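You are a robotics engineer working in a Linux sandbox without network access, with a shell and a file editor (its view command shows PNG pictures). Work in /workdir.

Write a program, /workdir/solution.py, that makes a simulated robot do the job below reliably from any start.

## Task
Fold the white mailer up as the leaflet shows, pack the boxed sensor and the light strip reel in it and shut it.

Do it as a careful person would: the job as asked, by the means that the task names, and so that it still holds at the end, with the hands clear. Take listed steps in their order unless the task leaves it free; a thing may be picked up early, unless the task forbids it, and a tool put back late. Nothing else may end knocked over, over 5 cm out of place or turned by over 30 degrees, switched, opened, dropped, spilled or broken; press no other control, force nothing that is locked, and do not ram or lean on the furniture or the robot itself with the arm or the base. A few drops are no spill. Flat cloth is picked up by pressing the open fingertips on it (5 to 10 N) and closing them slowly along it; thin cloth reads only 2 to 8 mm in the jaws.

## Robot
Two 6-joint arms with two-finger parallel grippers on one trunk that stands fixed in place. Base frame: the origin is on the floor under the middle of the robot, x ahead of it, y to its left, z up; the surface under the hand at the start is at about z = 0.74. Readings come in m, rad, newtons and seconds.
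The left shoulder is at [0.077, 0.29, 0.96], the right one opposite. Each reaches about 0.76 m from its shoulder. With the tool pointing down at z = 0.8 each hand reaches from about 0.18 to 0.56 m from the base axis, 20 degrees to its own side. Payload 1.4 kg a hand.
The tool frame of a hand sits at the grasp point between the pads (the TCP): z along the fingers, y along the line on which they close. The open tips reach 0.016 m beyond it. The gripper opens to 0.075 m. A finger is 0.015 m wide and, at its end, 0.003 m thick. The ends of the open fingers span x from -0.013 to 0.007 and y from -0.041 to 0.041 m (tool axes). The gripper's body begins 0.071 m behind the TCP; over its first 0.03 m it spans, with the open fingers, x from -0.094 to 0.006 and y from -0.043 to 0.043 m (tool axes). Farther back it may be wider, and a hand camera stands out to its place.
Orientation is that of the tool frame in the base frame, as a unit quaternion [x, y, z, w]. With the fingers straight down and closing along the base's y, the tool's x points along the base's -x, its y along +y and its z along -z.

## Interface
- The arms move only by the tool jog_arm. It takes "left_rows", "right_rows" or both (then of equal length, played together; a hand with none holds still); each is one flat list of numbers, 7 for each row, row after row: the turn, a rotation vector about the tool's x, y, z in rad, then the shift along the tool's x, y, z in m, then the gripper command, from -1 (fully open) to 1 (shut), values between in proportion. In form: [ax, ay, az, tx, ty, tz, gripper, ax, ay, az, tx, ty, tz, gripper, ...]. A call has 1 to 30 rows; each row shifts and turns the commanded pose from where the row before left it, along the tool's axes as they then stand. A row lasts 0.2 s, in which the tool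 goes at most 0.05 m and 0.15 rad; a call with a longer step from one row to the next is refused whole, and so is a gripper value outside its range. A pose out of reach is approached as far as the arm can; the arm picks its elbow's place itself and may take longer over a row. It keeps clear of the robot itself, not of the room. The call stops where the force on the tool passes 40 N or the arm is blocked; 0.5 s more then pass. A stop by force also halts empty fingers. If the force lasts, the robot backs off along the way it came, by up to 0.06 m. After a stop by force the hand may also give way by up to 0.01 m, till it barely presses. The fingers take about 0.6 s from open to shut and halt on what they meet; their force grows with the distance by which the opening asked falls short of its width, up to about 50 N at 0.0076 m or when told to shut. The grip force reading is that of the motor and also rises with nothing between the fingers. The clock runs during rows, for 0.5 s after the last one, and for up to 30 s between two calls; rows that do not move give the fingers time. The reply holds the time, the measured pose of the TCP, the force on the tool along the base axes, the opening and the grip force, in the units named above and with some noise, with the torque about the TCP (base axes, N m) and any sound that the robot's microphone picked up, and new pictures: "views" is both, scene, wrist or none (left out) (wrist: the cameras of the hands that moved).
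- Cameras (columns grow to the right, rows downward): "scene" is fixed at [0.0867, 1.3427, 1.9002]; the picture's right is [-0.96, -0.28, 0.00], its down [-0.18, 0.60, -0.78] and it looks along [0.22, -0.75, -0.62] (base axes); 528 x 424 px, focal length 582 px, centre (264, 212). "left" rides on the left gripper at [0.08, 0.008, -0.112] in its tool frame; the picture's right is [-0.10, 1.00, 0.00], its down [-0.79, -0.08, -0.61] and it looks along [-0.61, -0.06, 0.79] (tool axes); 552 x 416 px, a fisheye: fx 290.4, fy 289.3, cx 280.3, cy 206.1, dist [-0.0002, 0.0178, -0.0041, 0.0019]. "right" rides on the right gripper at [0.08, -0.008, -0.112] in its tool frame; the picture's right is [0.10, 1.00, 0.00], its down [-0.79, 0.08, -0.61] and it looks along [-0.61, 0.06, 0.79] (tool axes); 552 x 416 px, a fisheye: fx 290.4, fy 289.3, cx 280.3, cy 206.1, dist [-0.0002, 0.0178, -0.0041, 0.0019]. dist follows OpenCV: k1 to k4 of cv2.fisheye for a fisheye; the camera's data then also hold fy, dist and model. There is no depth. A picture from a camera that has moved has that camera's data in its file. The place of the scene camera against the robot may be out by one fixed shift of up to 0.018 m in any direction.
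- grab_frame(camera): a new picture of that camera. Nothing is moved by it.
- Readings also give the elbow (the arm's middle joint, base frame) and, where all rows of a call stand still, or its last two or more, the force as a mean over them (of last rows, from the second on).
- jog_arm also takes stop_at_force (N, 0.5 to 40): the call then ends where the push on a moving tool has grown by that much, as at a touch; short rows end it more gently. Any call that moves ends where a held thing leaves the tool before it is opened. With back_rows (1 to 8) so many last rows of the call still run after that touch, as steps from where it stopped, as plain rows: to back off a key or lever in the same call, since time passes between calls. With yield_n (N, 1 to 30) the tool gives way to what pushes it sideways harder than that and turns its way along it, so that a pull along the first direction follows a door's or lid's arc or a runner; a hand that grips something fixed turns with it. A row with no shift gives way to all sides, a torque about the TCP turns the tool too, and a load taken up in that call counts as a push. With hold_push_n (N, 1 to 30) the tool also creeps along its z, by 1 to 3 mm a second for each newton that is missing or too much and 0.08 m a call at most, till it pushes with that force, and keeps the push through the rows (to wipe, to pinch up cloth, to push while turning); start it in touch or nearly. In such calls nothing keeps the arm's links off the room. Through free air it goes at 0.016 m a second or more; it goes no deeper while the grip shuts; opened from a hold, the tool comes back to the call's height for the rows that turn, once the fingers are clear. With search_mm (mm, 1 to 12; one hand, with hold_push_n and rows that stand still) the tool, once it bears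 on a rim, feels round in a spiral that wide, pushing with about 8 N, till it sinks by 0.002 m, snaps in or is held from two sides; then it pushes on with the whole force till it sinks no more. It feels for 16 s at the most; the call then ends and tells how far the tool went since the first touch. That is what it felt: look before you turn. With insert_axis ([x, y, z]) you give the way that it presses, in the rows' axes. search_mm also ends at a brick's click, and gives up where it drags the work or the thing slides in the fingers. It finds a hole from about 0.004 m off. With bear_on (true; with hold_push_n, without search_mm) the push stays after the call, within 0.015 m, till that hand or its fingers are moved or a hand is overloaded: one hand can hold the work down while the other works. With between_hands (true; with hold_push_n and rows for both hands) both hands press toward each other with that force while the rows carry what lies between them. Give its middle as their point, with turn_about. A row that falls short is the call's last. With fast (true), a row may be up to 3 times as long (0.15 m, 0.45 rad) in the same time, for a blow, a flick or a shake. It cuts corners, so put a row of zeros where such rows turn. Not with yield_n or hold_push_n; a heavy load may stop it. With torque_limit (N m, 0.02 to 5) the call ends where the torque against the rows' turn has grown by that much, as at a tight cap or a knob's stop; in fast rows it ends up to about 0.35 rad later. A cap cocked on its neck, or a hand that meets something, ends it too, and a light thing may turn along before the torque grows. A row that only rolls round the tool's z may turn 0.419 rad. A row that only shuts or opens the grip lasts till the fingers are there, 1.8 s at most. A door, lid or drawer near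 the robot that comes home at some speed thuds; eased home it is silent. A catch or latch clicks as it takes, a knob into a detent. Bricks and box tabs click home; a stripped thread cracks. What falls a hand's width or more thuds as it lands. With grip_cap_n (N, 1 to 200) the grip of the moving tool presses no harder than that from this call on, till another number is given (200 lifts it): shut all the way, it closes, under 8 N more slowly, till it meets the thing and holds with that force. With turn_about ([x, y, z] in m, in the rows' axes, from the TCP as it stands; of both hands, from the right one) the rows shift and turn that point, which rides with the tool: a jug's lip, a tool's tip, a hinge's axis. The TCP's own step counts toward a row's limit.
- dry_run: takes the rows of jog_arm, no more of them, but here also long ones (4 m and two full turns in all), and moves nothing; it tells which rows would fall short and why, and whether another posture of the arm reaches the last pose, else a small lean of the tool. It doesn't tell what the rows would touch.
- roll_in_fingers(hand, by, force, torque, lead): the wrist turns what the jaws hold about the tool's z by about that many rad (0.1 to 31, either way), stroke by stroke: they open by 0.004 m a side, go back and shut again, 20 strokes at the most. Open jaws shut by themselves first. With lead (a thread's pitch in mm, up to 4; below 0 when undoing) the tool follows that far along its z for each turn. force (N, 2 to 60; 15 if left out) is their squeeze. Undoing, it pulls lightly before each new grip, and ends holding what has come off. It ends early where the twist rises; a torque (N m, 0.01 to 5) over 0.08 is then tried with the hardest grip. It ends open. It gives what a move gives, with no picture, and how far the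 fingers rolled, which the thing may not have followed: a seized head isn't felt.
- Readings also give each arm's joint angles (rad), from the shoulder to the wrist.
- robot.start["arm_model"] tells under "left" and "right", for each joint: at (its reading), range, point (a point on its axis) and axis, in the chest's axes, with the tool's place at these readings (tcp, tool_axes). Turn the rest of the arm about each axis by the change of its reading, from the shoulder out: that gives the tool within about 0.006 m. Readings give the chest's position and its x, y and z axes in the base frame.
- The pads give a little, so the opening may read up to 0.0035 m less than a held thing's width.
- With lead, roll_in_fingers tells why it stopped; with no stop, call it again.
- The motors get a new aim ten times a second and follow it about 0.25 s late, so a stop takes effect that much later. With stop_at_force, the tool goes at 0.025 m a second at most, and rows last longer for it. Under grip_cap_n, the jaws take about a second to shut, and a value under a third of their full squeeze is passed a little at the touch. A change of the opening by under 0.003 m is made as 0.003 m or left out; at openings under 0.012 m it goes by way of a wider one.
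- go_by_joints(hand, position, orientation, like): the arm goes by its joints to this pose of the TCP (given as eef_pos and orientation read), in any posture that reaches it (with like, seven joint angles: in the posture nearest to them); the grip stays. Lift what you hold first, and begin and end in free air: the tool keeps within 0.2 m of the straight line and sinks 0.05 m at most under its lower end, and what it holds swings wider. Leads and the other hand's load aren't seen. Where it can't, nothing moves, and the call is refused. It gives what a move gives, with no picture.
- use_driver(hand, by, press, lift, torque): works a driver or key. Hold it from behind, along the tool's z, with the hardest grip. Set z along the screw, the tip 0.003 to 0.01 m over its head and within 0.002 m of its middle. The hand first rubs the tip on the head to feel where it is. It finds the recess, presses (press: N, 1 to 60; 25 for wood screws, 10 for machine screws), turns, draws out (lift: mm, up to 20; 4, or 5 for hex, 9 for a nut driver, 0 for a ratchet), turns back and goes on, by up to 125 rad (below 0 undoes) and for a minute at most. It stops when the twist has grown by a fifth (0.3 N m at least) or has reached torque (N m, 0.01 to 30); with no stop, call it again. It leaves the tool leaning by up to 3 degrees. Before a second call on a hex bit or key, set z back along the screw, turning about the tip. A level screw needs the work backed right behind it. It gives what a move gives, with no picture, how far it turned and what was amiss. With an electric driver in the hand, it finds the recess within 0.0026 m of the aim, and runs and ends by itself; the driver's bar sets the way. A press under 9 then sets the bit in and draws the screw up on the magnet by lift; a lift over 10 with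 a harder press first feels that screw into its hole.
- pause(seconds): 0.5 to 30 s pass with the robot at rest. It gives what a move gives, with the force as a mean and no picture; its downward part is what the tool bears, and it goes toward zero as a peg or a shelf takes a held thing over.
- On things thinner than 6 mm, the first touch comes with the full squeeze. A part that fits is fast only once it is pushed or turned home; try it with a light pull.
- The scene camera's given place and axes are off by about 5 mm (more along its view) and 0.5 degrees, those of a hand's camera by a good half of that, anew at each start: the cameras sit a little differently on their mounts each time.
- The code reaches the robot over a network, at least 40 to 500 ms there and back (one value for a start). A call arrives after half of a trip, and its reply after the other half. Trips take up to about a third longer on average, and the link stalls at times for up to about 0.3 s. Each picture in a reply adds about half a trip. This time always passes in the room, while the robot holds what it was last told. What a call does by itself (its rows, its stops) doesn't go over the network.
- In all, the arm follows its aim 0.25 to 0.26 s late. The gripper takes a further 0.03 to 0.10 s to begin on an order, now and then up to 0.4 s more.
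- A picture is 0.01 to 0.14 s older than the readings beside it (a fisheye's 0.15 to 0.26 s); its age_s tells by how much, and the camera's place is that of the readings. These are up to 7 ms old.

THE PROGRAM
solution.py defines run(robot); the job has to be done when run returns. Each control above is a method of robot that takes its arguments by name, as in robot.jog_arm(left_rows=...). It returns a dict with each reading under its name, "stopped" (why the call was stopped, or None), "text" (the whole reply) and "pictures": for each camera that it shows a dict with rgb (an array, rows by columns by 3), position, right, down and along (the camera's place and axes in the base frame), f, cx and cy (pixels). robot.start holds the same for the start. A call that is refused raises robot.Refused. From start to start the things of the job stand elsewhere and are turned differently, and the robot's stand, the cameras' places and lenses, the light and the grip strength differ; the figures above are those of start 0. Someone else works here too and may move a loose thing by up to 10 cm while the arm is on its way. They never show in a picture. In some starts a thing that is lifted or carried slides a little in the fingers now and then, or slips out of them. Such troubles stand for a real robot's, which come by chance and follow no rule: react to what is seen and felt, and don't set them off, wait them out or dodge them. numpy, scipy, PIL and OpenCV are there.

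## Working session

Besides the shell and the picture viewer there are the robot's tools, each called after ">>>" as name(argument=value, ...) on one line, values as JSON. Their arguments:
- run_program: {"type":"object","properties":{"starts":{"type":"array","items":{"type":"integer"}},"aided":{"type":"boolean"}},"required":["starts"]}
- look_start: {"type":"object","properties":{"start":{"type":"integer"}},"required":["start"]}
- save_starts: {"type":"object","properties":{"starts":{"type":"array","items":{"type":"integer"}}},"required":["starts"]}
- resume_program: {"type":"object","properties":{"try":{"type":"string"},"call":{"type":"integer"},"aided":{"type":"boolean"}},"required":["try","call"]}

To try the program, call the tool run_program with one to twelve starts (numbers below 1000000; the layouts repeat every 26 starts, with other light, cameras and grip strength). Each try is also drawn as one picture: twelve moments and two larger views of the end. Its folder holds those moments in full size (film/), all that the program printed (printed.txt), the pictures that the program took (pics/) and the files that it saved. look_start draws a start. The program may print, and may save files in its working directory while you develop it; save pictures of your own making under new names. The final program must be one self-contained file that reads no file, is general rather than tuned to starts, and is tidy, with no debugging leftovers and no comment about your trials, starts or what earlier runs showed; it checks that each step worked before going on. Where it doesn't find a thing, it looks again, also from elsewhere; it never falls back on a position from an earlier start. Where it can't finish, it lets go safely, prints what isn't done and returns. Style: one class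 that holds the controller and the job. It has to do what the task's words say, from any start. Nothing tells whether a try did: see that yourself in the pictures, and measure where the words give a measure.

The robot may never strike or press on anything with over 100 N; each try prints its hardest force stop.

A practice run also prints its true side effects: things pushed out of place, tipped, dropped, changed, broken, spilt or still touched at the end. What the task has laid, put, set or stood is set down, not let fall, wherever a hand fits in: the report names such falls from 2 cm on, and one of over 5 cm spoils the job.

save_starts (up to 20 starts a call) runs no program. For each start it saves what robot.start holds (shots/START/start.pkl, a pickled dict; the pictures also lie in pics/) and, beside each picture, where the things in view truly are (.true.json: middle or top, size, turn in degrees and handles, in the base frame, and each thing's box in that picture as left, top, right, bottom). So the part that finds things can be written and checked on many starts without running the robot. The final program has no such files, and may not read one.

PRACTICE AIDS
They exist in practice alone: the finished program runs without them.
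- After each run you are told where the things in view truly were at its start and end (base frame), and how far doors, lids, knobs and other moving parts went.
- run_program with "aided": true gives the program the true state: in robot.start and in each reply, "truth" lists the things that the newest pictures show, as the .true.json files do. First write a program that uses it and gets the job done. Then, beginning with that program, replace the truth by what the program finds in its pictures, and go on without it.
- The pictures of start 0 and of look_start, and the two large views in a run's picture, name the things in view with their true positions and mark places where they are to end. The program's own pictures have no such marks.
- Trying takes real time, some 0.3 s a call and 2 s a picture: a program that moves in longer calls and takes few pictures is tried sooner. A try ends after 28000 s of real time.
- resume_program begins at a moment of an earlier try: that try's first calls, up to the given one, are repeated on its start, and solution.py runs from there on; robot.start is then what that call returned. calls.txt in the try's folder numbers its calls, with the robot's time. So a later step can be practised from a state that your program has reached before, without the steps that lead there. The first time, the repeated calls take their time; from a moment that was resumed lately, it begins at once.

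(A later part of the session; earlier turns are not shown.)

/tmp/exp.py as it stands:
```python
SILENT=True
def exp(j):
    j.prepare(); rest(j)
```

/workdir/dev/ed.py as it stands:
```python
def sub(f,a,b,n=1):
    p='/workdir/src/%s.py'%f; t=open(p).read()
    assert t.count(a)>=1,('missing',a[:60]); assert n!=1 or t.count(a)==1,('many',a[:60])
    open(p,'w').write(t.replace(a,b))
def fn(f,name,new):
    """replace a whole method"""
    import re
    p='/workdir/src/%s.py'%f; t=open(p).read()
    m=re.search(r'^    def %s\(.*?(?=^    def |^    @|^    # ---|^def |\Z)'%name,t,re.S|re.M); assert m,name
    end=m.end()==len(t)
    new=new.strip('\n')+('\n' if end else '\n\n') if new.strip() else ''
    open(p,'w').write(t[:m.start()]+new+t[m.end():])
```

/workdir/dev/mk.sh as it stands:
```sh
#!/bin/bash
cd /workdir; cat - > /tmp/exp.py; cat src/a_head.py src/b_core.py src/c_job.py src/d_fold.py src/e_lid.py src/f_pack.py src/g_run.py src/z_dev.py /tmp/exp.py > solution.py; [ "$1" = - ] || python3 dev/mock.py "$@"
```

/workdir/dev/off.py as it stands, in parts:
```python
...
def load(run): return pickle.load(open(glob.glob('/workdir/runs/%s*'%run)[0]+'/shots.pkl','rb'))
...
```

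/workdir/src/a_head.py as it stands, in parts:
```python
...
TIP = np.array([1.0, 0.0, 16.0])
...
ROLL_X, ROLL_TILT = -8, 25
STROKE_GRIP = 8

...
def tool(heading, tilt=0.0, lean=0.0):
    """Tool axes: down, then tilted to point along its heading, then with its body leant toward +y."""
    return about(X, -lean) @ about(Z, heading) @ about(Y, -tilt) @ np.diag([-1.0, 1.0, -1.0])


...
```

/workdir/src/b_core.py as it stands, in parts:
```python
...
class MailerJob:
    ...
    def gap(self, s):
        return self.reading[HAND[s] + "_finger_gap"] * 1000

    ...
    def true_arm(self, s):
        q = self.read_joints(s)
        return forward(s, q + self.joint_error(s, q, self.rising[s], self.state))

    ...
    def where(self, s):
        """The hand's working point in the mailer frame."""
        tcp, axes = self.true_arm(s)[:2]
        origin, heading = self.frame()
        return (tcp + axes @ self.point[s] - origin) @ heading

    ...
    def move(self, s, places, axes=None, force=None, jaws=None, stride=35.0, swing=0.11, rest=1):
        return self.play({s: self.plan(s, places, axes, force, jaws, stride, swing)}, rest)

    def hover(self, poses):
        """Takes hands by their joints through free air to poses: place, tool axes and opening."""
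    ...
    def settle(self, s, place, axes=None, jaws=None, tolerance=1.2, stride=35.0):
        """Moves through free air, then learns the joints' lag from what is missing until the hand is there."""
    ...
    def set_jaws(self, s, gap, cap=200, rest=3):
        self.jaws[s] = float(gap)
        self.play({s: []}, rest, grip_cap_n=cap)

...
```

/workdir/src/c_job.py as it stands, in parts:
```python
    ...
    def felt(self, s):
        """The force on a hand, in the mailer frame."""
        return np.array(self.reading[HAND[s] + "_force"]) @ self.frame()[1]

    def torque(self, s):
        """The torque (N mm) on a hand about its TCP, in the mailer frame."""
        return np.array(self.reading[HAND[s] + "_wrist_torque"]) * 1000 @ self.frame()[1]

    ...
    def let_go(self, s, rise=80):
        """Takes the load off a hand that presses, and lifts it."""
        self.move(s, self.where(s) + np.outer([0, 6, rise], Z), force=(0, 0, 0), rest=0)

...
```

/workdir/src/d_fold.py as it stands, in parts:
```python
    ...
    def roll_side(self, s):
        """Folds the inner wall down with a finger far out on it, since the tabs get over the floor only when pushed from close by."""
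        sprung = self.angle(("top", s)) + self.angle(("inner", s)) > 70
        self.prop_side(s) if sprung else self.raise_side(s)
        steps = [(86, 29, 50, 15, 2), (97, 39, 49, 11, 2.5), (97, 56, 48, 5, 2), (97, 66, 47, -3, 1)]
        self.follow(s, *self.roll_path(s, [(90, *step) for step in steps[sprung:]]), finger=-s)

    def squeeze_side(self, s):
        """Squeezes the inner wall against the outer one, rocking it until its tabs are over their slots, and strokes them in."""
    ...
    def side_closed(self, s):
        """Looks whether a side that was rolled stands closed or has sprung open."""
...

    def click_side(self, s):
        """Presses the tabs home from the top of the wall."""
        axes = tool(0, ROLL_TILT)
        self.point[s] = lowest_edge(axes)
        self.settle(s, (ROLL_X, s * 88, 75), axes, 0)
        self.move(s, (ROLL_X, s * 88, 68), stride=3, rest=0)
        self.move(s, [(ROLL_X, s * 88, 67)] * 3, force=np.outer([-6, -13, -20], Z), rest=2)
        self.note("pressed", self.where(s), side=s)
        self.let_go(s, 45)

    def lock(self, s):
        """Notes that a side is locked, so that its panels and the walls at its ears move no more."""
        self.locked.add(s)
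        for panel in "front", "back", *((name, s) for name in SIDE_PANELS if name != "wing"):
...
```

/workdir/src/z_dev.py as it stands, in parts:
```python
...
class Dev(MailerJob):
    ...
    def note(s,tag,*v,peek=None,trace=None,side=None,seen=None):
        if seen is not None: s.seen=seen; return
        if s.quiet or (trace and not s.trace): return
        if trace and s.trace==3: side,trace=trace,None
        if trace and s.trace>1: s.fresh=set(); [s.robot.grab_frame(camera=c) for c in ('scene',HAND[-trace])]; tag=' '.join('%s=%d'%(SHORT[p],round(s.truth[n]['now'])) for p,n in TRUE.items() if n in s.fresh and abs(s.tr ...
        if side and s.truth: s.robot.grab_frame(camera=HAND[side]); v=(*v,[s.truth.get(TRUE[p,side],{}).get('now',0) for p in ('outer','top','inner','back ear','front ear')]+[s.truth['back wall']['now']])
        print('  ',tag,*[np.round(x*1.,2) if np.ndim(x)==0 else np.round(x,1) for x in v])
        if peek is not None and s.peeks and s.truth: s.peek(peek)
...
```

View /workdir/runs/093_start50/film/07_176s.png

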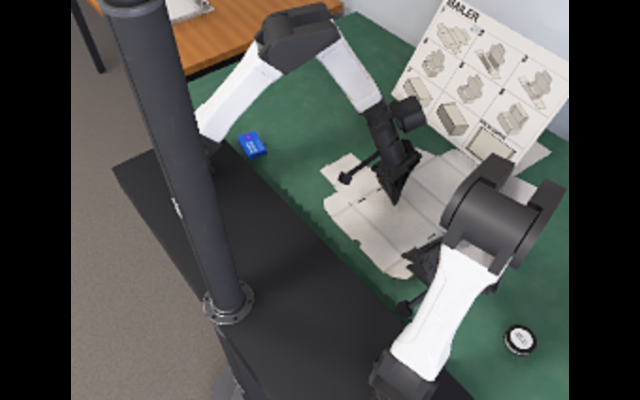

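```bash
cd /workdir; grep -n "meet the robot" -B3 -A3 runs/093_start44/log.txt | cut -c1-200; grep -n "CK fold_front" -A14 runs/093_start44/log.txt | cut -c1-120; python3 - <<'E'
import pickle,glob
for n in range(0,26):
    try: s=pickle.load(open('/workdir/shots/%d/start.pkl'%n,'rb'))
    except Exception as e: continue
    print(n,s['chest position'] if 'chest position' in s else [ (k,s[k]) for k in s if 'chest' in k][:1], end=' | ')
E
```

```text
27-  #22 peek Rfe=45 | 383 -0 -1.9 d [20  6] -0.1
28-  #23 Rlook Rfe=14 | 383 5 -2.3 d [19  3] 0.3
29-  #24 Llook  | 383 3 -2.5 d [19  5] 0.5
30:   !! 109 ["right hand out of reach, approached as far as the arm can: row 3 (row 3: the arm would meet the robot's body; short by 0.008 m and 0.035 rad)"]
31-   land 0.47 [-0.4 -2.4  6.9]
32-   hover [ -98.6 -153.1    3.4] [ 0.8 -0.2 -2.3]
33-   gap 2.4 [-92.3 -99.6  14.7]
15:== CK fold_front 51 76.5
16-   drag 1.12 1.0 [  0 190   0] [ 88 -45   0]
17-   expected [388.3  -1. ] -0.31
18-  #17 Llook  | 367 -6 -8.3 d [17  6] 0.3
19-  #18 Rlook  | 367 -5 -8.1 d [17  5] 0.1
20-   drag 1.23 1.0 [  0 190   0] [  88 -110    0]
21-   expected [389.7   0.1] -0.62
22-  #19 Llook  | 385 -0 -1.7 d [17  4] -0.3
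23-  #20 Rlook  | 384 1 -1.7 d [18  3] -0.3
24-  #21 Rlook  | 383 -0 -1.9 d [19  4] -0.1
25-   gap 59.8 [-82.4 -78.6   2. ] 0.79 0.9
26-   gap 48.3 [-81.3 -80.8  -2.2] [-2.7 -3.4 22. ]
27-  #22 peek Rfe=45 | 383 -0 -1.9 d [20  6] -0.1
28-  #23 Rlook Rfe=14 | 383 5 -2.3 d [19  3] 0.3
29-  #24 Llook  | 383 3 -2.5 d [19  5] 0.5
0 [-0.0002, 0.0, 0.96] | 1 [-0.0001, -0.0, 0.96] | 2 [0.0001, 0.0001, 0.96] | 3 [-0.0, -0.0, 0.9601] | 4 [-0.0, -0.0, 0.9598] | 5 [-0.0002, 0.0001, 0.9599] | 6 [0.0001, 0.0001, 0.9599] | 7 [0.0001, 0.0, 0.9599] | 8 [0.0, 0.0, 0.9599] | 9 [-0.0001, 0.0, 0.9599] | 10 [0.0, 0.0, 0.9601] | 11 [0.0001, 0.0, 0.96] | 12 [-0.0, 0.0001, 0.96] | 13 [-0.0001, 0.0, 0.9599] | 14 [-0.0001, -0.0, 0.9599] | 15 [0.0, 0.0001, 0.9599] | 16 [-0.0, 0.0, 0.96] | 17 [-0.0, 0.0002, 0.9599] | 18 [-0.0001, 0.0001, 0.9599] | 19 [-0.0001, -0.0, 0.96] | 20 [-0.0, 0.0002, 0.96] | 21 [0.0001, -0.0001, 0.9602] | 22 [-0.0001, -0.0001, 0.9601] | 23 [0.0001, 0.0001, 0.9599] | 24 [-0.0, 0.0001, 0.96] | 25 [-0.0001, 0.0, 0.9601] | 
```

```bash
cd /workdir; cat > /tmp/side.py <<'E'
def exp(j):
    s=1 if j.locked else -1
    j.clicks=0
    j.roll_side(s); j.note('swept',j.where(s),side=s); j.squeeze_side(s)
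    if j.side_closed(s): j.click_side(s)
    print('clicks',j.clicks)
E
dev/mk.sh - < /tmp/side.py
```

```text
(no output)
```

>>> resume_program(try="093_start27", call=359, aided=true)

```text
start 27: the program ran to its end; ended at 590 s after 13 calls; force stops 0; side effects: kit mailer left back ear is still touched; kit mailer right inner is still touched; picture: runs/094_start27/film.png
truly, at the start (base frame, m): white mailer middle [0.456, 0.085, 0.741], turned -97.0 degrees; boxed sensor middle [0.395, 0.417, 0.749], turned -142.0 degrees; white mailer inside top [0.46, 0.084, 0.743], turned -97.0 degrees; light strip reel middle [0.539, -0.174, 0.748], turned -31.0 degrees; white mailer left front ear middle [0.383, 0.209, 0.741], turned to -0.0 degrees (shut 90.0, open 0.0); white mailer front wall middle [0.369, 0.095, 0.741], turned to 0.0 degrees (shut 90.0, open 0.0); white mailer left outer wall middle [0.47, 0.209, 0.741], turned to -0.0 degrees (shut 90.0, open 0.0); white mailer left wall top middle [0.474, 0.244, 0.741], turned to 0.0 degrees (shut 90.0, open 0.0); white mailer right front ear middle [0.356, -0.019, 0.741], turned to -0.0 degrees (shut 90.0, open 0.0); white mailer left inner wall middle [0.478, 0.278, 0.741], turned to 0.0 degrees (shut 90.0, open 0.0); white mailer right outer wall middle [0.441, -0.039, 0.741], turned to -0.0 degrees (shut 90.0, open 0.0); white mailer left back ear middle [0.555, 0.189, 0.741], turned to 0.0 degrees (shut 90.0, open 0.0); white mailer back wall middle [0.543, 0.075, 0.741], turned to -0.0 degrees (shut 90.0, open 0.0); white mailer right wall top middle [0.437, -0.074, 0.741], turned to 0.0 degrees (shut 90.0, open 0.0); white mailer right inner wall middle [0.433, -0.108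, 0.741], turned to 0.0 degrees (shut 90.0, open 0.0); white mailer right back ear middle [0.528, -0.039, 0.741], turned to 0.0 degrees (shut 90.0, open 0.0)
truly, at the end (base frame, m): white mailer middle [0.411, 0.003, 0.741], turned -88.0 degrees; boxed sensor middle [0.395, 0.417, 0.749], turned -142.0 degrees; white mailer inside top [0.415, 0.003, 0.743], turned -88.0 degrees; light strip reel middle [0.497, -0.363, 0.748], turned -31.0 degrees; white mailer right inner wall middle [0.414, -0.061, 0.802], turned to 31.4 degrees (shut 90.0, open 0.0); white mailer left back ear middle [0.441, 0.093, 0.773], turned to 91.6 degrees (shut 90.0, open 0.0); white mailer right wall top middle [0.415, -0.095, 0.805], turned to 73.6 degrees (shut 90.0, open 0.0); white mailer right front ear middle [0.383, -0.089, 0.772], turned to 89.1 degrees (shut 90.0, open 0.0); white mailer left front ear middle [0.376, 0.093, 0.772], turned to 85.8 degrees (shut 90.0, open 0.0); white mailer right outer wall middle [0.415, -0.094, 0.773], turned to 83.0 degrees (shut 90.0, open 0.0); white mailer left outer wall middle [0.406, 0.128, 0.742], turned to 0.7 degrees (shut 90.0, open 0.0); white mailer right back ear middle [0.448, -0.086, 0.773], turned to 88.7 degrees (shut 90.0, open 0.0); white mailer left wall top middle [0.405, 0.163, 0.742], turned to 0.7 degrees (shut 90.0, open 0.0); white mailer left lid wing middle [0.467, 0.11, 0.86], turned to 4.3 degrees (shut 90.0, open 0.0); white mailer front wall middle [0.355, 0.001, 0.773], turned to 90.2 degrees (shut 90.0, open 0.0); white mailer back wall middle [0.469, 0.005, 0.773], turned to 87.0 degrees (shut 90.0, open 0.0)
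truly, parts that move: white mailer left front ear turns from 90 (shut) to 0 (open) degrees: -0 at the start, -76.4 to 156.7 on the way, 85.8 at the end; white mailer front wall turns from 90 (shut) to 0 (open) degrees: 0 at the start, 0 to 160.6 on the way, 90.2 at the end; white mailer left outer wall turns from 90 (shut) to 0 (open) degrees: -0 at the start, -0.1 to 2.5 on the way, 0.7 at the end; white mailer left wall top turns from 90 (shut) to 0 (open) degrees: 0 at the start, -0.6 to 0.7 on the way, 0.7 at the end; white mailer right front ear turns from 90 (shut) to 0 (open) degrees: -0 at the start, -76.4 to 156.4 on the way, 89.1 at the end; white mailer left inner wall turns from 90 (shut) to 0 (open) degrees: 0 at the start, 0 to 49.2 on the way, 21.2 at the end; white mailer right outer wall turns from 90 (shut) to 0 (open) degrees: -0 at the start, -8.1 to 90.4 on the way, 83 at the end; white mailer left back ear turns from 90 (shut) to 0 (open) degrees: 0 at the start, -7.1 to 143 on the way, 91.6 at the end
== roll_side(-1)
   bent [0.6 7.7 3.1] [87.9 90.4 45.5 89.3 89.4 86.9]
tion.py", line 1896, in run
    try: exp(j)
         ~~~^^^
  File "solution.py", line 1907, in exp
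    j.roll_side(s); j.note('swept',j.where(s),side=s); j.squeeze_side(s)
    ~~~~~~~~~~~^^^
  File "solution.py", line 1886, in f
    return getattr(MailerJob,n)(s,*a)
           ~~~~~~~~~~~~~~~~~~~~^^^^^^
  File "solution.py", line 1354, in roll_side
    self.follow(s, *self.roll_path(s, [(90, *step) for step in steps[sprung:]]), finger=-s)
                                                               ~~~~~^^^^^^^^^
TypeError: slice indices must be integers or None or have an __index__ method
```

>>> resume_program(try="093_start44", call=385, aided=true)

```text
start 44: the program ran to its end; ended at 576 s after 13 calls; force stops 0; side effects: kit mailer left back ear is still touched; kit mailer right inner is still touched; picture: runs/095_start44/film.png
truly, at the start (base frame, m): white mailer middle [0.32, -0.019, 0.741], turned -116.0 degrees; boxed sensor middle [0.322, 0.382, 0.749], turned 148.0 degrees; white mailer inside top [0.323, -0.021, 0.743], turned -116.0 degrees; light strip reel middle [0.247, -0.312, 0.748], turned 42.0 degrees; white mailer right outer wall middle [0.266, -0.132, 0.741], turned to -0.0 degrees (shut 90.0, open 0.0); white mailer right back ear middle [0.348, -0.16, 0.741], turned to 0.0 degrees (shut 90.0, open 0.0); white mailer right wall top middle [0.251, -0.163, 0.741], turned to 0.0 degrees (shut 90.0, open 0.0); white mailer right inner wall middle [0.236, -0.194, 0.741], turned to 0.0 degrees (shut 90.0, open 0.0); white mailer right front ear middle [0.192, -0.085, 0.741], turned to -0.0 degrees (shut 90.0, open 0.0); white mailer right lid wing middle [0.432, -0.19, 0.741], turned to 0.0 degrees (shut 90.0, open 0.0); white mailer back wall middle [0.399, -0.057, 0.741], turned to -0.0 degrees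 (shut 90.0, open 0.0); white mailer front wall middle [0.241, 0.019, 0.741], turned to 0.0 degrees (shut 90.0, open 0.0); white mailer lid middle [0.477, -0.095, 0.741], turned to -0.0 degrees (shut 90.0, open 0.0); white mailer left back ear middle [0.448, 0.047, 0.741], turned to 0.0 degrees (shut 90.0, open 0.0); white mailer tuck flap middle [0.552, -0.13, 0.741], turned to -0.0 degrees (shut 90.0, open 0.0); white mailer left outer wall middle [0.374, 0.094, 0.741], turned to -0.0 degrees (shut 90.0, open 0.0)
truly, at the end (base frame, m): white mailer middle [0.424, 0.004, 0.741], turned -88.0 degrees; boxed sensor middle [0.379, 0.382, 0.749], turned -180.0 degrees; white mailer inside top [0.428, 0.004, 0.743], turned -88.0 degrees; light strip reel middle [0.387, -0.362, 0.748], turned 42.0 degrees; white mailer right inner wall middle [0.426, -0.057, 0.805], turned to 30.8 degrees (shut 90.0, open 0.0); white mailer left back ear middle [0.455, 0.095, 0.773], turned to 90.4 degrees (shut 90.0, open 0.0); white mailer right wall top middle [0.427, -0.09, 0.806], turned to 67.8 degrees (shut 90.0, open 0.0); white mailer right front ear middle [0.395, -0.087, 0.772], turned to 89.2 degrees (shut 90.0, open 0.0); white mailer left front ear middle [0.389, 0.095, 0.772], turned to 85.9 degrees (shut 90.0, open 0.0); white mailer right outer wall middle [0.427, -0.091, 0.773], turned to 85.7 degrees (shut 90.0, open 0.0); white mailer left outer wall middle [0.42, 0.129, 0.742], turned to 0.7 degrees (shut 90.0, open 0.0); white mailer right back ear middle [0.461, -0.085, 0.773], turned to 88.9 degrees (shut 90.0, open 0.0); white mailer left wall top middle [0.418, 0.164, 0.742], turned to 0.7 degrees (shut 90.0, open 0.0); white mailer left lid wing middle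 [0.482, 0.112, 0.86], turned to 4.0 degrees (shut 90.0, open 0.0); white mailer front wall middle [0.367, 0.002, 0.773], turned to 89.2 degrees (shut 90.0, open 0.0); white mailer right lid wing middle [0.491, -0.099, 0.86], turned to 0.1 degrees (shut 90.0, open 0.0)
truly, parts that move: white mailer right outer wall turns from 90 (shut) to 0 (open) degrees: -0 at the start, -7.1 to 90.4 on the way, 85.7 at the end; white mailer right back ear turns from 90 (shut) to 0 (open) degrees: 0 at the start, -6.7 to 140.1 on the way, 88.9 at the end; white mailer right wall top turns from 90 (shut) to 0 (open) degrees: 0 at the start, 0 to 87 on the way, 67.8 at the end; white mailer right inner wall turns from 90 (shut) to 0 (open) degrees: 0 at the start, 0 to 49.2 on the way, 30.8 at the end; white mailer right front ear turns from 90 (shut) to 0 (open) degrees: -0 at the start, -77.3 to 155.9 on the way, 89.2 at the end; white mailer right lid wing turns from 90 (shut) to 0 (open) degrees: 0 at the start, 0 to 0.1 on the way, 0.1 at the end; white mailer back wall turns from 90 (shut) to 0 (open) degrees: -0 at the start, -0 to 87.8 on the way, 85.7 at the end; white mailer front wall turns from 90 (shut) to 0 (open) degrees: 0 at the start, 0 to 160.9 on the way, 89.2 at the end
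== roll_side(-1)
   bent [0.7 8.4 2.3] [87.4 87.  46.8 89.1 89.3 85.7]
tion.py", line 1896, in run
    try: exp(j)
         ~~~^^^
  File "solution.py", line 1907, in exp
    j.roll_side(s); j.note('swept',j.where(s),side=s); j.squeeze_side(s)
    ~~~~~~~~~~~^^^
  File "solution.py", line 1886, in f
    return getattr(MailerJob,n)(s,*a)
           ~~~~~~~~~~~~~~~~~~~~^^^^^^
  File "solution.py", line 1354, in roll_side
    self.follow(s, *self.roll_path(s, [(90, *step) for step in steps[sprung:]]), finger=-s)
                                                               ~~~~~^^^^^^^^^
TypeError: slice indices must be integers or None or have an __index__ method
```

```bash
cd /workdir; sed -i 's/steps\[sprung:\]/steps[int(sprung):]/' src/d_fold.py; dev/mk.sh ck573 < /tmp/side.py | tail -22
```

```text
== roll_side(-1) t=0 [404.   3.] 
raise_side:1335 r Ri=0 Ro=6 Rt=1
raise_side:1337 r Ri=1
squeeze_side:1367 r Rfe=2
squeeze_side:1373 r Rfe=2
squeeze_side:1377 r Rfe=2
mock t=40
```

>>> resume_program(try="093_start27", call=359, aided=true)

```text
start 27: the program ran to its end; ended at 621 s after 45 calls; force stops 0; side effects: kit mailer left back ear is still touched; picture: runs/096_start27/film.png
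truly, at the start (base frame, m): white mailer middle [0.456, 0.085, 0.741], turned -97.0 degrees; boxed sensor middle [0.395, 0.417, 0.749], turned -142.0 degrees; white mailer inside top [0.46, 0.084, 0.743], turned -97.0 degrees; light strip reel middle [0.539, -0.174, 0.748], turned -31.0 degrees; white mailer left front ear middle [0.383, 0.209, 0.741], turned to -0.0 degrees (shut 90.0, open 0.0); white mailer front wall middle [0.369, 0.095, 0.741], turned to 0.0 degrees (shut 90.0, open 0.0); white mailer left outer wall middle [0.47, 0.209, 0.741], turned to -0.0 degrees (shut 90.0, open 0.0); white mailer left wall top middle [0.474, 0.244, 0.741], turned to 0.0 degrees (shut 90.0, open 0.0); white mailer right front ear middle [0.356, -0.019, 0.741], turned to -0.0 degrees (shut 90.0, open 0.0); white mailer left inner wall middle [0.478, 0.278, 0.741], turned to 0.0 degrees (shut 90.0, open 0.0); white mailer right outer wall middle [0.441, -0.039, 0.741], turned to -0.0 degrees (shut 90.0, open 0.0); white mailer left back ear middle [0.555, 0.189, 0.741], turned to 0.0 degrees (shut 90.0, open 0.0); white mailer back wall middle [0.543, 0.075, 0.741], turned to -0.0 degrees (shut 90.0, open 0.0); white mailer right wall top middle [0.437, -0.074, 0.741], turned to 0.0 degrees (shut 90.0, open 0.0); white mailer right inner wall middle [0.433, -0.108, 0.741], turned to 0.0 degrees (shut 90.0, open 0.0); white mailer right back ear middle [0.528, -0.039, 0.741], turned to 0.0 degrees (shut 90.0, open 0.0)
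truly, at the end (base frame, m): white mailer middle [0.409, 0.005, 0.741], turned -89.0 degrees; boxed sensor middle [0.395, 0.417, 0.749], turned -142.0 degrees; white mailer inside top [0.413, 0.005, 0.743], turned -89.0 degrees; light strip reel middle [0.497, -0.363, 0.748], turned -31.0 degrees; white mailer left back ear middle [0.44, 0.095, 0.773], turned to 92.4 degrees (shut 90.0, open 0.0); white mailer left front ear middle [0.375, 0.096, 0.772], turned to 85.8 degrees (shut 90.0, open 0.0); white mailer left outer wall middle [0.406, 0.13, 0.742], turned to 0.6 degrees (shut 90.0, open 0.0); white mailer right inner wall middle [0.412, -0.096, 0.804], turned to 64.8 degrees (shut 90.0, open 0.0); white mailer right lid wing middle [0.472, -0.099, 0.86], turned to 0.0 degrees (shut 90.0, open 0.0); white mailer right wall top middle [0.412, -0.127, 0.794], turned to 51.9 degrees (shut 90.0, open 0.0); white mailer left wall top middle [0.405, 0.165, 0.742], turned to 0.7 degrees (shut 90.0, open 0.0); white mailer left lid wing middle [0.465, 0.112, 0.86], turned to 4.4 degrees (shut 90.0, open 0.0); white mailer right front ear middle [0.38, -0.087, 0.772], turned to 87.0 degrees (shut 90.0, open 0.0); white mailer back wall middle [0.467, 0.006, 0.773], turned to 87.5 degrees (shut 90.0, open 0.0); white mailer right outer wall middle [0.412, -0.108, 0.766], turned to 50.9 degrees (shut 90.0, open 0.0); white mailer right back ear middle [0.444, -0.086, 0.773], turned to 84.6 degrees (shut 90.0, open 0.0)
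truly, parts that move: white mailer left front ear turns from 90 (shut) to 0 (open) degrees: -0 at the start, -0 to 85.8 on the way, 85.8 at the end; white mailer front wall turns from 90 (shut) to 0 (open) degrees: 0 at the start, 0 to 90.3 on the way, 90.2 at the end; white mailer left outer wall turns from 90 (shut) to 0 (open) degrees: -0 at the start, -0 to 0.7 on the way, 0.6 at the end; white mailer left wall top turns from 90 (shut) to 0 (open) degrees: 0 at the start, 0 to 0.7 on the way, 0.7 at the end; white mailer right front ear turns from 90 (shut) to 0 (open) degrees: -0 at the start, -0 to 90.1 on the way, 87 at the end; white mailer left inner wall turns from 90 (shut) to 0 (open) degrees: 0 at the start, 0 to 21.2 on the way, 21.2 at the end; white mailer right outer wall turns from 90 (shut) to 0 (open) degrees: -0 at the start, -0 to 90.4 on the way, 50.9 at the end; white mailer left back ear turns from 90 (shut) to 0 (open) degrees: 0 at the start, 0 to 92.4 on the way, 92.4 at the end
== roll_side(-1)
   bent [0.7 7.2 3.4] [88.  91.3 44.6 89.3 89.4 86.9]
   !! 376 ['stopped in row 2 (right hand): the held thing left the tool; the commanded pose is now the measured one']
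   swept [ -9.  -72.   19.9] [88.9 83.2 82.2 89.4 89.5 87.3]
   squeezed 9.6 [ -9.4 -87.6  20.9] [ 90.4  70.9 109.2  90.   89.9  87.3]
   level 8.6 [ -9.  -88.   20.7] [ 90.   68.8 111.3  89.6  89.6  87.3]
   eased 8.6 [ -8.9 -88.   20.8] [ 90.   68.7 111.3  89.6  89.6  87.3]
   stroke 6.0 8.6 [ -9.9 -87.9  19.8] [1.5 0.3 3.5] [ 90.   68.7 111.3  89.6  89.6  87.3]
   stroke 9.0 8.6 [-10.4 -87.8  19.3] [1.4 0.5 5.7] [ 90.   68.7 111.3  89.6  89.6  87.3]
   stroke 12.0 8.6 [-10.8 -87.9  19. ] [ 2.4  1.7 10. ] [ 90.   68.7 111.3  89.6  89.6  87.3]
   stroke 15.0 8.6 [-11.3 -87.9  18.6] [ 2.2  1.5 10.9] [ 90.   68.7 111.3  89.6  89.6  87.4]
   stroke 18.0 8.6 [-12.  -88.6  18. ] [ 2.   0.8 15. ] [ 90.   68.7 111.3  89.6  89.6  87.4]
   stroke 21.0 8.6 [-13.2 -89.2  17.1] [ 2.4  1.6 16.9] [ 90.   68.7 111.3  89.6  89.6  87.4]
   stroke 24.0 8.6 [-15.3 -90.5  15.6] [ 1.7  1.2 18.6] [ 90.   68.7 111.3  89.6  89.6  87.4]
   open 25.8 [-13.7 -85.9  18.5] [89.1 70.3 98.7 89.4 89.5 87.4]
  #1 Rlook F=90 B=88 Lfe=86 Lbe=92 Lw=4 Rfe=87 Rbe=85 Ro=51 Rt=52(57)! Ri=65(50)! | 407 7 1.1 d [1 1] -0.1
clicks 0
DONE
```

>>> resume_program(try="093_start44", call=385, aided=true)

```text
start 44: the program ran to its end; ended at 600 s after 44 calls; force stops 0; side effects: kit mailer left back ear is still touched; picture: runs/097_start44/film.png
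truly, at the start (base frame, m): white mailer middle [0.32, -0.019, 0.741], turned -116.0 degrees; boxed sensor middle [0.322, 0.382, 0.749], turned 148.0 degrees; white mailer inside top [0.323, -0.021, 0.743], turned -116.0 degrees; light strip reel middle [0.247, -0.312, 0.748], turned 42.0 degrees; white mailer right outer wall middle [0.266, -0.132, 0.741], turned to -0.0 degrees (shut 90.0, open 0.0); white mailer right back ear middle [0.348, -0.16, 0.741], turned to 0.0 degrees (shut 90.0, open 0.0); white mailer right wall top middle [0.251, -0.163, 0.741], turned to 0.0 degrees (shut 90.0, open 0.0); white mailer right inner wall middle [0.236, -0.194, 0.741], turned to 0.0 degrees (shut 90.0, open 0.0); white mailer right front ear middle [0.192, -0.085, 0.741], turned to -0.0 degrees (shut 90.0, open 0.0); white mailer right lid wing middle [0.432, -0.19, 0.741], turned to 0.0 degrees (shut 90.0, open 0.0); white mailer back wall middle [0.399, -0.057, 0.741], turned to -0.0 degrees (shut 90.0, open 0.0); white mailer front wall middle [0.241, 0.019, 0.741], turned to 0.0 degrees (shut 90.0, open 0.0); white mailer lid middle [0.477, -0.095, 0.741], turned to -0.0 degrees (shut 90.0, open 0.0); white mailer left back ear middle [0.448, 0.047, 0.741], turned to 0.0 degrees (shut 90.0, open 0.0); white mailer tuck flap middle [0.552, -0.13, 0.741], turned to -0.0 degrees (shut 90.0, open 0.0); white mailer left outer wall middle [0.374, 0.094, 0.741], turned to -0.0 degrees (shut 90.0, open 0.0)
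truly, at the end (base frame, m): white mailer middle [0.423, 0.005, 0.741], turned -89.0 degrees; boxed sensor middle [0.379, 0.382, 0.749], turned -180.0 degrees; white mailer inside top [0.427, 0.006, 0.743], turned -89.0 degrees; light strip reel middle [0.387, -0.362, 0.748], turned 42.0 degrees; white mailer left back ear middle [0.454, 0.096, 0.773], turned to 91.0 degrees (shut 90.0, open 0.0); white mailer left front ear middle [0.389, 0.096, 0.772], turned to 85.9 degrees (shut 90.0, open 0.0); white mailer left outer wall middle [0.42, 0.13, 0.742], turned to 0.5 degrees (shut 90.0, open 0.0); white mailer right inner wall middle [0.425, -0.096, 0.804], turned to 66.0 degrees (shut 90.0, open 0.0); white mailer right lid wing middle [0.488, -0.098, 0.86], turned to 0.1 degrees (shut 90.0, open 0.0); white mailer left wall top middle [0.419, 0.165, 0.742], turned to 0.6 degrees (shut 90.0, open 0.0); white mailer right wall top middle [0.426, -0.127, 0.794], turned to 50.7 degrees (shut 90.0, open 0.0); white mailer left lid wing middle [0.482, 0.112, 0.86], turned to 4.0 degrees (shut 90.0, open 0.0); white mailer right front ear middle [0.393, -0.087, 0.772], turned to 86.0 degrees (shut 90.0, open 0.0); white mailer back wall middle [0.482, 0.007, 0.773], turned to 86.1 degrees (shut 90.0, open 0.0); white mailer right outer wall middle [0.426, -0.108, 0.766], turned to 50.9 degrees (shut 90.0, open 0.0); white mailer right back ear middle [0.459, -0.086, 0.773], turned to 83.5 degrees (shut 90.0, open 0.0)
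truly, parts that move: white mailer right outer wall turns from 90 (shut) to 0 (open) degrees: -0 at the start, -0 to 90.4 on the way, 50.9 at the end; white mailer right back ear turns from 90 (shut) to 0 (open) degrees: 0 at the start, 0 to 90.1 on the way, 83.5 at the end; white mailer right wall top turns from 90 (shut) to 0 (open) degrees: 0 at the start, 0 to 97.5 on the way, 50.7 at the end; white mailer right inner wall turns from 90 (shut) to 0 (open) degrees: 0 at the start, 0 to 113.4 on the way, 66 at the end; white mailer right front ear turns from 90 (shut) to 0 (open) degrees: -0 at the start, -0 to 90 on the way, 86 at the end; white mailer right lid wing turns from 90 (shut) to 0 (open) degrees: 0 at the start, 0 to 0.1 on the way, 0.1 at the end; white mailer back wall turns from 90 (shut) to 0 (open) degrees: -0 at the start, -0 to 86.1 on the way, 86.1 at the end; white mailer front wall turns from 90 (shut) to 0 (open) degrees: 0 at the start, 0 to 89.7 on the way, 89.2 at the end
== roll_side(-1)
   bent [0.7 9.2 1.3] [86.3 81.6 49.1 89.  89.2 85.7]
   swept [ -9.5 -67.5  21. ] [89.3 95.8 65.7 89.4 89.5 85.9]
   squeezed 9.2 [ -9.4 -86.2  22. ] [ 90.4  68.9 111.1  90.   89.9  86. ]
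   level 8.5 [ -8.8 -87.1  22.9] [ 90.1  66.7 113.3  89.6  89.6  86. ]
   eased 8.5 [ -8.9 -87.1  22.8] [ 90.1  66.6 113.3  89.7  89.6  86. ]
   stroke 6.0 8.5 [ -9.9 -86.7  21.5] [3.  2.4 3.7] [ 90.1  66.5 113.4  89.7  89.6  86. ]
   stroke 9.0 8.5 [-10.8 -86.7  21.3] [2.5 2.6 5.6] [ 90.1  66.5 113.4  89.7  89.6  86. ]
   stroke 12.0 8.5 [-11.2 -86.3  20.5] [1.6 2.6 7.2] [ 90.1  66.5 113.4  89.7  89.6  86. ]
   stroke 15.0 8.5 [-12.1 -85.9  19.7] [ 2.3  3.7 10.9] [ 90.1  66.5 113.4  89.7  89.6  86. ]
   stroke 18.0 8.5 [-13.4 -86.1  19. ] [ 3.8  3.3 14.3] [ 90.1  66.5 113.4  89.6  89.6  86. ]
   stroke 21.0 8.5 [-14.2 -86.3  18.2] [ 1.5  3.  14.2] [ 90.1  66.5 113.4  89.6  89.6  86. ]
   stroke 24.0 8.5 [-16.2 -87.1  16.6] [ 1.1  3.  15.6] [ 90.1  66.6 113.4  89.6  89.6  86. ]
   open 25.5 [-15.  -83.5  20.4] [89.  68.3 99.  89.4 89.4 86.1]
  #1 Rlook F=89 B=86 Lfe=86 Lbe=91 Lw=4 Rfe=86 Rbe=84 Ro=51 Rt=51(57)! Ri=66(52)! | 410 6 0.7 d [13  2] 0.3
clicks 0
DONE
```

```bash
cd /workdir; cat > /tmp/e.py <<'E'
exec(open('/workdir/dev/ed.py').read())
fn('d_fold','squeeze_side','''    def squeeze_side(self, s):
        """Squeezes the inner wall against the outer one, rocking it until its tabs are over their slots.

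        The jaws then lean inward with a lighter grip, so that the inner pad draws the tabs down.
        """
        self.point[s] = TIP
        place = np.array([ROLL_X, s * 89, self.where(s)[2]])
        self.set_jaws(s, 0, 35, 5)
        self.note("squeezed", self.gap(s), self.where(s), side=s)
        for lean in -8, 8, -8, 8, -8:
            if self.gap(s) < 12:
                break
            self.move(s, place, tool(0, ROLL_TILT, s * lean), (0, 0, 0), swing=0.05, rest=2)
            self.note("rocked", self.gap(s), self.where(s), side=s)
        self.set_jaws(s, 0, STROKE_GRIP, 2)
        for lean in -6, -9, -12, -15, -18:
            self.move(s, place - s * 0.3 * lean * Y, tool(0, ROLL_TILT, s * lean), -7 * Z, swing=0.05, rest=1)
            self.note("leant", lean, self.gap(s), self.where(s), np.degrees(self.true_arm(s)[1][1, 2]), self.clicks, side=s)
        self.move(s, self.where(s), tool(0, ROLL_TILT, -s * 12), -2 * Z)
        self.set_jaws(s, 34, rest=3)
        self.note("open", self.gap(s), self.where(s), side=s)
        self.move(s, [(ROLL_X, s * 90, 25), (ROLL_X, s * 90, 110)], tool(0, ROLL_TILT), (0, 0, 0), rest=2)
''')
E
python3 /tmp/e.py; sed -i 's/^STROKE_GRIP = 8/STROKE_GRIP = 14/' src/a_head.py; dev/mk.sh ck573 < /tmp/side.py | tail -22
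```

```text
== roll_side(-1) t=0 [404.   3.] 
raise_side:1335 r Ri=0 Ro=6 Rt=1
raise_side:1337 r Ri=1
squeeze_side:1372 r Rfe=1
squeeze_side:1374 r Rfe=1
mock t=39
```

>>> resume_program(try="093_start44", call=385, aided=true)

```text
start 44: the program ran to its end; ended at 609 s after 45 calls; force stops 0; side effects: kit mailer left back ear is still touched; picture: runs/098_start44/film.png
truly, at the start (base frame, m): white mailer middle [0.32, -0.019, 0.741], turned -116.0 degrees; boxed sensor middle [0.322, 0.382, 0.749], turned 148.0 degrees; white mailer inside top [0.323, -0.021, 0.743], turned -116.0 degrees; light strip reel middle [0.247, -0.312, 0.748], turned 42.0 degrees; white mailer right outer wall middle [0.266, -0.132, 0.741], turned to -0.0 degrees (shut 90.0, open 0.0); white mailer right back ear middle [0.348, -0.16, 0.741], turned to 0.0 degrees (shut 90.0, open 0.0); white mailer right wall top middle [0.251, -0.163, 0.741], turned to 0.0 degrees (shut 90.0, open 0.0); white mailer right inner wall middle [0.236, -0.194, 0.741], turned to 0.0 degrees (shut 90.0, open 0.0); white mailer right front ear middle [0.192, -0.085, 0.741], turned to -0.0 degrees (shut 90.0, open 0.0); white mailer right lid wing middle [0.432, -0.19, 0.741], turned to 0.0 degrees (shut 90.0, open 0.0); white mailer back wall middle [0.399, -0.057, 0.741], turned to -0.0 degrees (shut 90.0, open 0.0); white mailer front wall middle [0.241, 0.019, 0.741], turned to 0.0 degrees (shut 90.0, open 0.0); white mailer lid middle [0.477, -0.095, 0.741], turned to -0.0 degrees (shut 90.0, open 0.0); white mailer left back ear middle [0.448, 0.047, 0.741], turned to 0.0 degrees (shut 90.0, open 0.0); white mailer tuck flap middle [0.552, -0.13, 0.741], turned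 to -0.0 degrees (shut 90.0, open 0.0); white mailer left outer wall middle [0.374, 0.094, 0.741], turned to -0.0 degrees (shut 90.0, open 0.0)
truly, at the end (base frame, m): white mailer middle [0.424, 0.003, 0.741], turned -88.0 degrees; boxed sensor middle [0.379, 0.382, 0.749], turned -180.0 degrees; white mailer inside top [0.428, 0.003, 0.743], turned -88.0 degrees; light strip reel middle [0.387, -0.362, 0.748], turned 42.0 degrees; white mailer left back ear middle [0.454, 0.094, 0.773], turned to 90.0 degrees (shut 90.0, open 0.0); white mailer left front ear middle [0.389, 0.093, 0.772], turned to 85.9 degrees (shut 90.0, open 0.0); white mailer left outer wall middle [0.419, 0.128, 0.742], turned to 0.5 degrees (shut 90.0, open 0.0); white mailer right wall top middle [0.427, -0.087, 0.805], turned to 77.0 degrees (shut 90.0, open 0.0); white mailer right lid wing middle [0.49, -0.1, 0.86], turned to 0.1 degrees (shut 90.0, open 0.0); white mailer left wall top middle [0.418, 0.163, 0.742], turned to 0.6 degrees (shut 90.0, open 0.0); white mailer left lid wing middle [0.481, 0.11, 0.86], turned to 4.0 degrees (shut 90.0, open 0.0); white mailer right inner wall middle [0.427, -0.084, 0.775], turned to 102.2 degrees (shut 90.0, open 0.0); white mailer right outer wall middle [0.427, -0.091, 0.773], turned to 89.7 degrees (shut 90.0, open 0.0); white mailer right front ear middle [0.395, -0.088, 0.772], turned to 89.5 degrees (shut 90.0, open 0.0); white mailer back wall middle [0.482, 0.005, 0.773], turned to 86.2 degrees (shut 90.0, open 0.0); white mailer left inner wall middle [0.417, 0.195, 0.753], turned to 20.1 degrees (shut 90.0, open 0.0)
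truly, parts that move: white mailer right outer wall turns from 90 (shut) to 0 (open) degrees: -0 at the start, -0 to 90.4 on the way, 89.7 at the end; white mailer right back ear turns from 90 (shut) to 0 (open) degrees: 0 at the start, 0 to 90.1 on the way, 90 at the end; white mailer right wall top turns from 90 (shut) to 0 (open) degrees: 0 at the start, 0 to 97.6 on the way, 77 at the end; white mailer right inner wall turns from 90 (shut) to 0 (open) degrees: 0 at the start, 0 to 110.9 on the way, 102.2 at the end; white mailer right front ear turns from 90 (shut) to 0 (open) degrees: -0 at the start, -0 to 90.1 on the way, 89.5 at the end; white mailer right lid wing turns from 90 (shut) to 0 (open) degrees: 0 at the start, 0 to 0.1 on the way, 0.1 at the end; white mailer back wall turns from 90 (shut) to 0 (open) degrees: -0 at the start, -0 to 86.2 on the way, 86.2 at the end; white mailer front wall turns from 90 (shut) to 0 (open) degrees: 0 at the start, 0 to 89.7 on the way, 89.2 at the end
== roll_side(-1)
   bent [0.1 8.7 2.1] [87.1 85.6 47.7 89.1 89.3 85.7]
   swept [ -9.7 -67.8  22.1] [89.4 95.3 66.3 89.4 89.5 85.9]
   squeezed 9.2 [ -9.7 -86.1  23.3] [ 90.4  69.1 110.9  90.   89.9  85.9]
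   leant -6.0 9.9 [-10.2 -85.6  22.4] -3.47 0.0 [ 90.4  70.4 109.7  90.   90.   86. ]
   leant -9.0 10.5 [-10.2 -86.   22.2] -4.44 0.0 [ 90.4  72.1 108.   90.   90.   86. ]
   leant -12.0 10.5 [-10.2 -86.1  22.2] -4.54 0.0 [ 90.4  72.2 107.9  90.   90.   86. ]
   leant -15.0 10.5 [-10.2 -86.1  22.2] -4.54 0.0 [ 90.4  72.3 107.8  90.   90.   86. ]
   leant -18.0 10.5 [-10.2 -86.1  22.2] -4.52 0.0 [ 90.4  72.3 107.8  90.   90.   86. ]
   open 34.3 [-13.8 -86.9  22.2] [ 89.7  74.8 104.3  89.5  89.5  86.1]
  #1 Rlook F=89 B=86 Lfe=86 Lbe=90 Li=20 Lw=4 Rfe=90 Ro=90 Rt=76(82)! Ri=104(98)! | 409 2 1.4 d [15  3] 0.6
   pressed [-22.  -92.7  54.1] [ 90.4  76.3 102.9  90.   90.   86.2]
clicks 0
DONE
```

```bash
cd /workdir; tail -22 runs/098_start44/calls.txt | cut -c1-260; grep -rn "joints allow" dev/*.py src/*.py | head -3; grep -rh "joints allow" runs/0[0-4]*/printed.txt | head -3 | cut -c1-400
```

```text
409 588.1 s jog_arm
410 588.2 s grab_frame
411 589.6 s jog_arm
412 589.7 s grab_frame
413 591.0 s jog_arm
414 591.2 s grab_frame
415 592.5 s jog_arm
416 592.7 s grab_frame
417 594.0 s jog_arm
418 595.5 s jog_arm
419 595.6 s grab_frame
420 597.7 s jog_arm
421 597.9 s grab_frame
422 598.2 s grab_frame
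423 599.8 s jog_arm
424 601.1 s jog_arm
425 602.4 s jog_arm
426 603.6 s jog_arm
427 604.9 s jog_arm
428 606.5 s jog_arm
429 606.7 s grab_frame
430 608.6 s jog_arm
dev/base0.py:24:        x=[l for l in s.last['text'].split('\n') if not l.startswith(('left_','right_','t:','chest','pictures')) and 'joints allow' not in l]
dev/base1.py:70:            x=[l for l in s.last['text'].split('\n') if not l.startswith(('left_','right_','t:','chest','pictures')) and 'joints allow' not in l]
src/z_dev.py:14:                x=[l for l in o['text'].split('\n') if l and not l.startswith(('left_','right_','t:','chest','pictures','stops so')) and 'joints allow' not in l]
left joints allow a turn about the tool's z of: [2.443, -1.745]
```

```bash
cd /workdir; cat > /tmp/e.py <<'E'
exec(open('/workdir/dev/ed.py').read())
sub('d_fold','''        self.set_jaws(s, 0, STROKE_GRIP, 2)
        for lean in -6, -9, -12, -15, -18:
            self.move(s, place - s * 0.3 * lean * Y, tool(0, ROLL_TILT, s * lean), -7 * Z, swing=0.05, rest=1)
            self.note("leant", lean, self.gap(s), self.where(s), np.degrees(self.true_arm(s)[1][1, 2]), self.clicks, side=s)
''','''        for lean, gap in (-6, 0), (-12, 0), (-12, 13), (-16, 13), (-16, 17), (-20, 17):
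            self.move(s, place - s * 0.3 * lean * Y, tool(0, ROLL_TILT, s * lean), -7 * Z, swing=0.05, rest=1)
            self.set_jaws(s, gap, 35, 2)
            self.note("leant", lean, self.gap(s), self.where(s), np.degrees(self.true_arm(s)[1][1, 2]), self.felt(s), self.torque(s)[0], self.felt(-s), self.clicks, side=s)
''')
fn('d_fold','click_side','''    def click_side(self, s):
        """Presses the tabs home from the top of the wall, with the fingertips across it."""
        axes = tool(-s * 90, 4)
        self.hover({s: ((ROLL_X, s * 89, 110), axes, 0)})
        self.settle(s, (ROLL_X, s * 89, 75))
        self.move(s, (ROLL_X, s * 89, 68), stride=3, rest=0)
        for force in 6, 13, 20, 26:
            self.move(s, (ROLL_X, s * 89, 66), force=-force * Z, rest=2)
            self.note("pressed", self.where(s), self.felt(s), self.clicks, side=s)
            if self.clicks:
                break
        self.let_go(s, 45)
''')
E
python3 /tmp/e.py; dev/mk.sh ck573 < /tmp/side.py | tail -22
```

```text
== roll_side(-1) t=0 [404.   3.] 
raise_side:1335 r Ri=0 Ro=6 Rt=1
raise_side:1337 r Ri=1
squeeze_side:1371 r Rfe=1
squeeze_side:1374 r Rfe=2
click_side:1392 r TUCK=1
mock t=49
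```

>>> resume_program(try="093_start44", call=385, aided=true)

```text
start 44: the program ran to its end; ended at 620 s after 55 calls; force stops 0; side effects: kit mailer left back ear is still touched; picture: runs/099_start44/film.png
truly, at the start (base frame, m): white mailer middle [0.32, -0.019, 0.741], turned -116.0 degrees; boxed sensor middle [0.322, 0.382, 0.749], turned 148.0 degrees; white mailer inside top [0.323, -0.021, 0.743], turned -116.0 degrees; light strip reel middle [0.247, -0.312, 0.748], turned 42.0 degrees; white mailer right outer wall middle [0.266, -0.132, 0.741], turned to -0.0 degrees (shut 90.0, open 0.0); white mailer right back ear middle [0.348, -0.16, 0.741], turned to 0.0 degrees (shut 90.0, open 0.0); white mailer right wall top middle [0.251, -0.163, 0.741], turned to 0.0 degrees (shut 90.0, open 0.0); white mailer right inner wall middle [0.236, -0.194, 0.741], turned to 0.0 degrees (shut 90.0, open 0.0); white mailer right front ear middle [0.192, -0.085, 0.741], turned to -0.0 degrees (shut 90.0, open 0.0); white mailer right lid wing middle [0.432, -0.19, 0.741], turned to 0.0 degrees (shut 90.0, open 0.0); white mailer back wall middle [0.399, -0.057, 0.741], turned to -0.0 degrees (shut 90.0, open 0.0); white mailer front wall middle [0.241, 0.019, 0.741], turned to 0.0 degrees (shut 90.0, open 0.0); white mailer lid middle [0.477, -0.095, 0.741], turned to -0.0 degrees (shut 90.0, open 0.0); white mailer left back ear middle [0.448, 0.047, 0.741], turned to 0.0 degrees (shut 90.0, open 0.0); white mailer tuck flap middle [0.552, -0.13, 0.741], turned to -0.0 degrees (shut 90.0, open 0.0); white mailer left outer wall middle [0.374, 0.094, 0.741], turned to -0.0 degrees (shut 90.0, open 0.0)
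truly, at the end (base frame, m): white mailer middle [0.426, 0.001, 0.742], turned -87.0 degrees; boxed sensor middle [0.379, 0.382, 0.749], turned -180.0 degrees; white mailer inside top [0.43, 0.001, 0.743], turned -87.0 degrees; white mailer left back ear middle [0.454, 0.093, 0.773], turned to 88.6 degrees (shut 90.0, open 0.0); white mailer left front ear middle [0.388, 0.091, 0.773], turned to 85.8 degrees (shut 90.0, open 0.0); white mailer left outer wall middle [0.419, 0.126, 0.742], turned to 0.5 degrees (shut 90.0, open 0.0); white mailer right wall top middle [0.432, -0.089, 0.806], turned to 80.3 degrees (shut 90.0, open 0.0); white mailer left wall top middle [0.417, 0.161, 0.743], turned to 0.6 degrees (shut 90.0, open 0.0); white mailer right lid wing middle [0.494, -0.1, 0.86], turned to 0.1 degrees (shut 90.0, open 0.0); white mailer left lid wing middle [0.48, 0.11, 0.86], turned to 4.0 degrees (shut 90.0, open 0.0); white mailer right front ear middle [0.399, -0.091, 0.773], turned to 89.5 degrees (shut 90.0, open 0.0); white mailer right outer wall middle [0.432, -0.092, 0.774], turned to 89.6 degrees (shut 90.0, open 0.0); white mailer right inner wall middle [0.431, -0.085, 0.775], turned to 98.9 degrees (shut 90.0, open 0.0); white mailer back wall middle [0.484, 0.004, 0.773], turned to 86.9 degrees (shut 90.0, open 0.0); white mailer left inner wall middle [0.415, 0.193, 0.754], turned to 20.1 degrees (shut 90.0, open 0.0); white mailer front wall middle [0.369, -0.002, 0.774], turned to 88.0 degrees (shut 90.0, open 0.0)
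truly, parts that move: white mailer right outer wall turns from 90 (shut) to 0 (open) degrees: -0 at the start, -0 to 90.4 on the way, 89.6 at the end; white mailer right back ear turns from 90 (shut) to 0 (open) degrees: 0 at the start, 0 to 90.1 on the way, 90 at the end; white mailer right wall top turns from 90 (shut) to 0 (open) degrees: 0 at the start, 0 to 97.7 on the way, 80.3 at the end; white mailer right inner wall turns from 90 (shut) to 0 (open) degrees: 0 at the start, 0 to 110.8 on the way, 98.9 at the end; white mailer right front ear turns from 90 (shut) to 0 (open) degrees: -0 at the start, -0 to 90.1 on the way, 89.5 at the end; white mailer right lid wing turns from 90 (shut) to 0 (open) degrees: 0 at the start, 0 to 0.1 on the way, 0.1 at the end; white mailer back wall turns from 90 (shut) to 0 (open) degrees: -0 at the start, -0 to 86.9 on the way, 86.9 at the end; white mailer front wall turns from 90 (shut) to 0 (open) degrees: 0 at the start, 0 to 89.7 on the way, 88 at the end
== roll_side(-1)
   bent [0.1 8.7 2.1] [87.1 85.6 47.7 89.1 89.3 85.7]
   swept [ -9.1 -67.7  20.9] [89.1 96.3 65.3 89.4 89.5 85.9]
   squeezed 9.2 [ -9.  -86.1  21.5] [ 90.4  69.2 110.8  90.   89.9  86. ]
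   leant -6.0 9.5 [ -9.1 -85.5  20.5] -3.4 [-3.7 -5.7  6.7] 1035.05 [0.2 1.5 7. ] 0.0 [ 90.4  70.2 109.9  90.   90.   86.3]
   leant -12.0 9.9 [ -9.4 -85.8  20.9] -4.11 [-3.9 -6.7  7.3] 1344.88 [0.3 2.6 5.6] 0.0 [ 90.4  71.2 108.9  90.   90.   86.4]
   leant -12.0 13.6 [-17.4 -88.2   9.8] -5.58 [ 0.3 -0.9  0.3] 188.26 [-0.4  2.6  6.4] 0.0 [ 90.4  76.9 103.4  90.   90.   86.1]
   leant -16.0 13.6 [-17.4 -88.3   9.8] -5.69 [-1.4 -1.   1.5] 228.57 [0.3 2.  6.6] 0.0 [ 90.4  76.9 103.3  90.   90.   86.1]
   leant -16.0 17.7 [-18.4 -89.    9.6] -5.88 [ 0.2 -0.3  2. ] 50.95 [-0.   1.6  7.2] 0.0 [ 89.7  77.2 102.   89.5  89.5  86.1]
   leant -20.0 17.3 [-18.6 -89.    9.4] -5.83 [ 1.5 -0.3  0.9] 39.65 [-0.3  0.9  6.2] 0.0 [ 89.7  77.2 102.   89.5  89.5  86.1]
   open 33.7 [-26.4 -91.8   7.1] [89.6 79.5 99.8 89.5 89.5 86.2]
  #1 Rlook F=83 B=86 Lfe=86 Lbe=88(94)! Li=20 Lw=4 Rfe=90 Ro=90 Rt=79 Ri=100 | 411 1 2.7 d [15  3] 0.3
   pressed [-17.  -96.6  62.8] [ 0.3 -1.9  8.9] 0.0 [89.6 80.1 99.2 89.5 89.5 86.4]
   !! 438 ['heard: click, click']
   pressed [-17.6 -94.9  61.1] [-2.8 -3.9 16.8] 2.0 [90.4 80.3 99.  90.  90.  86.4]
clicks 2
DONE
```

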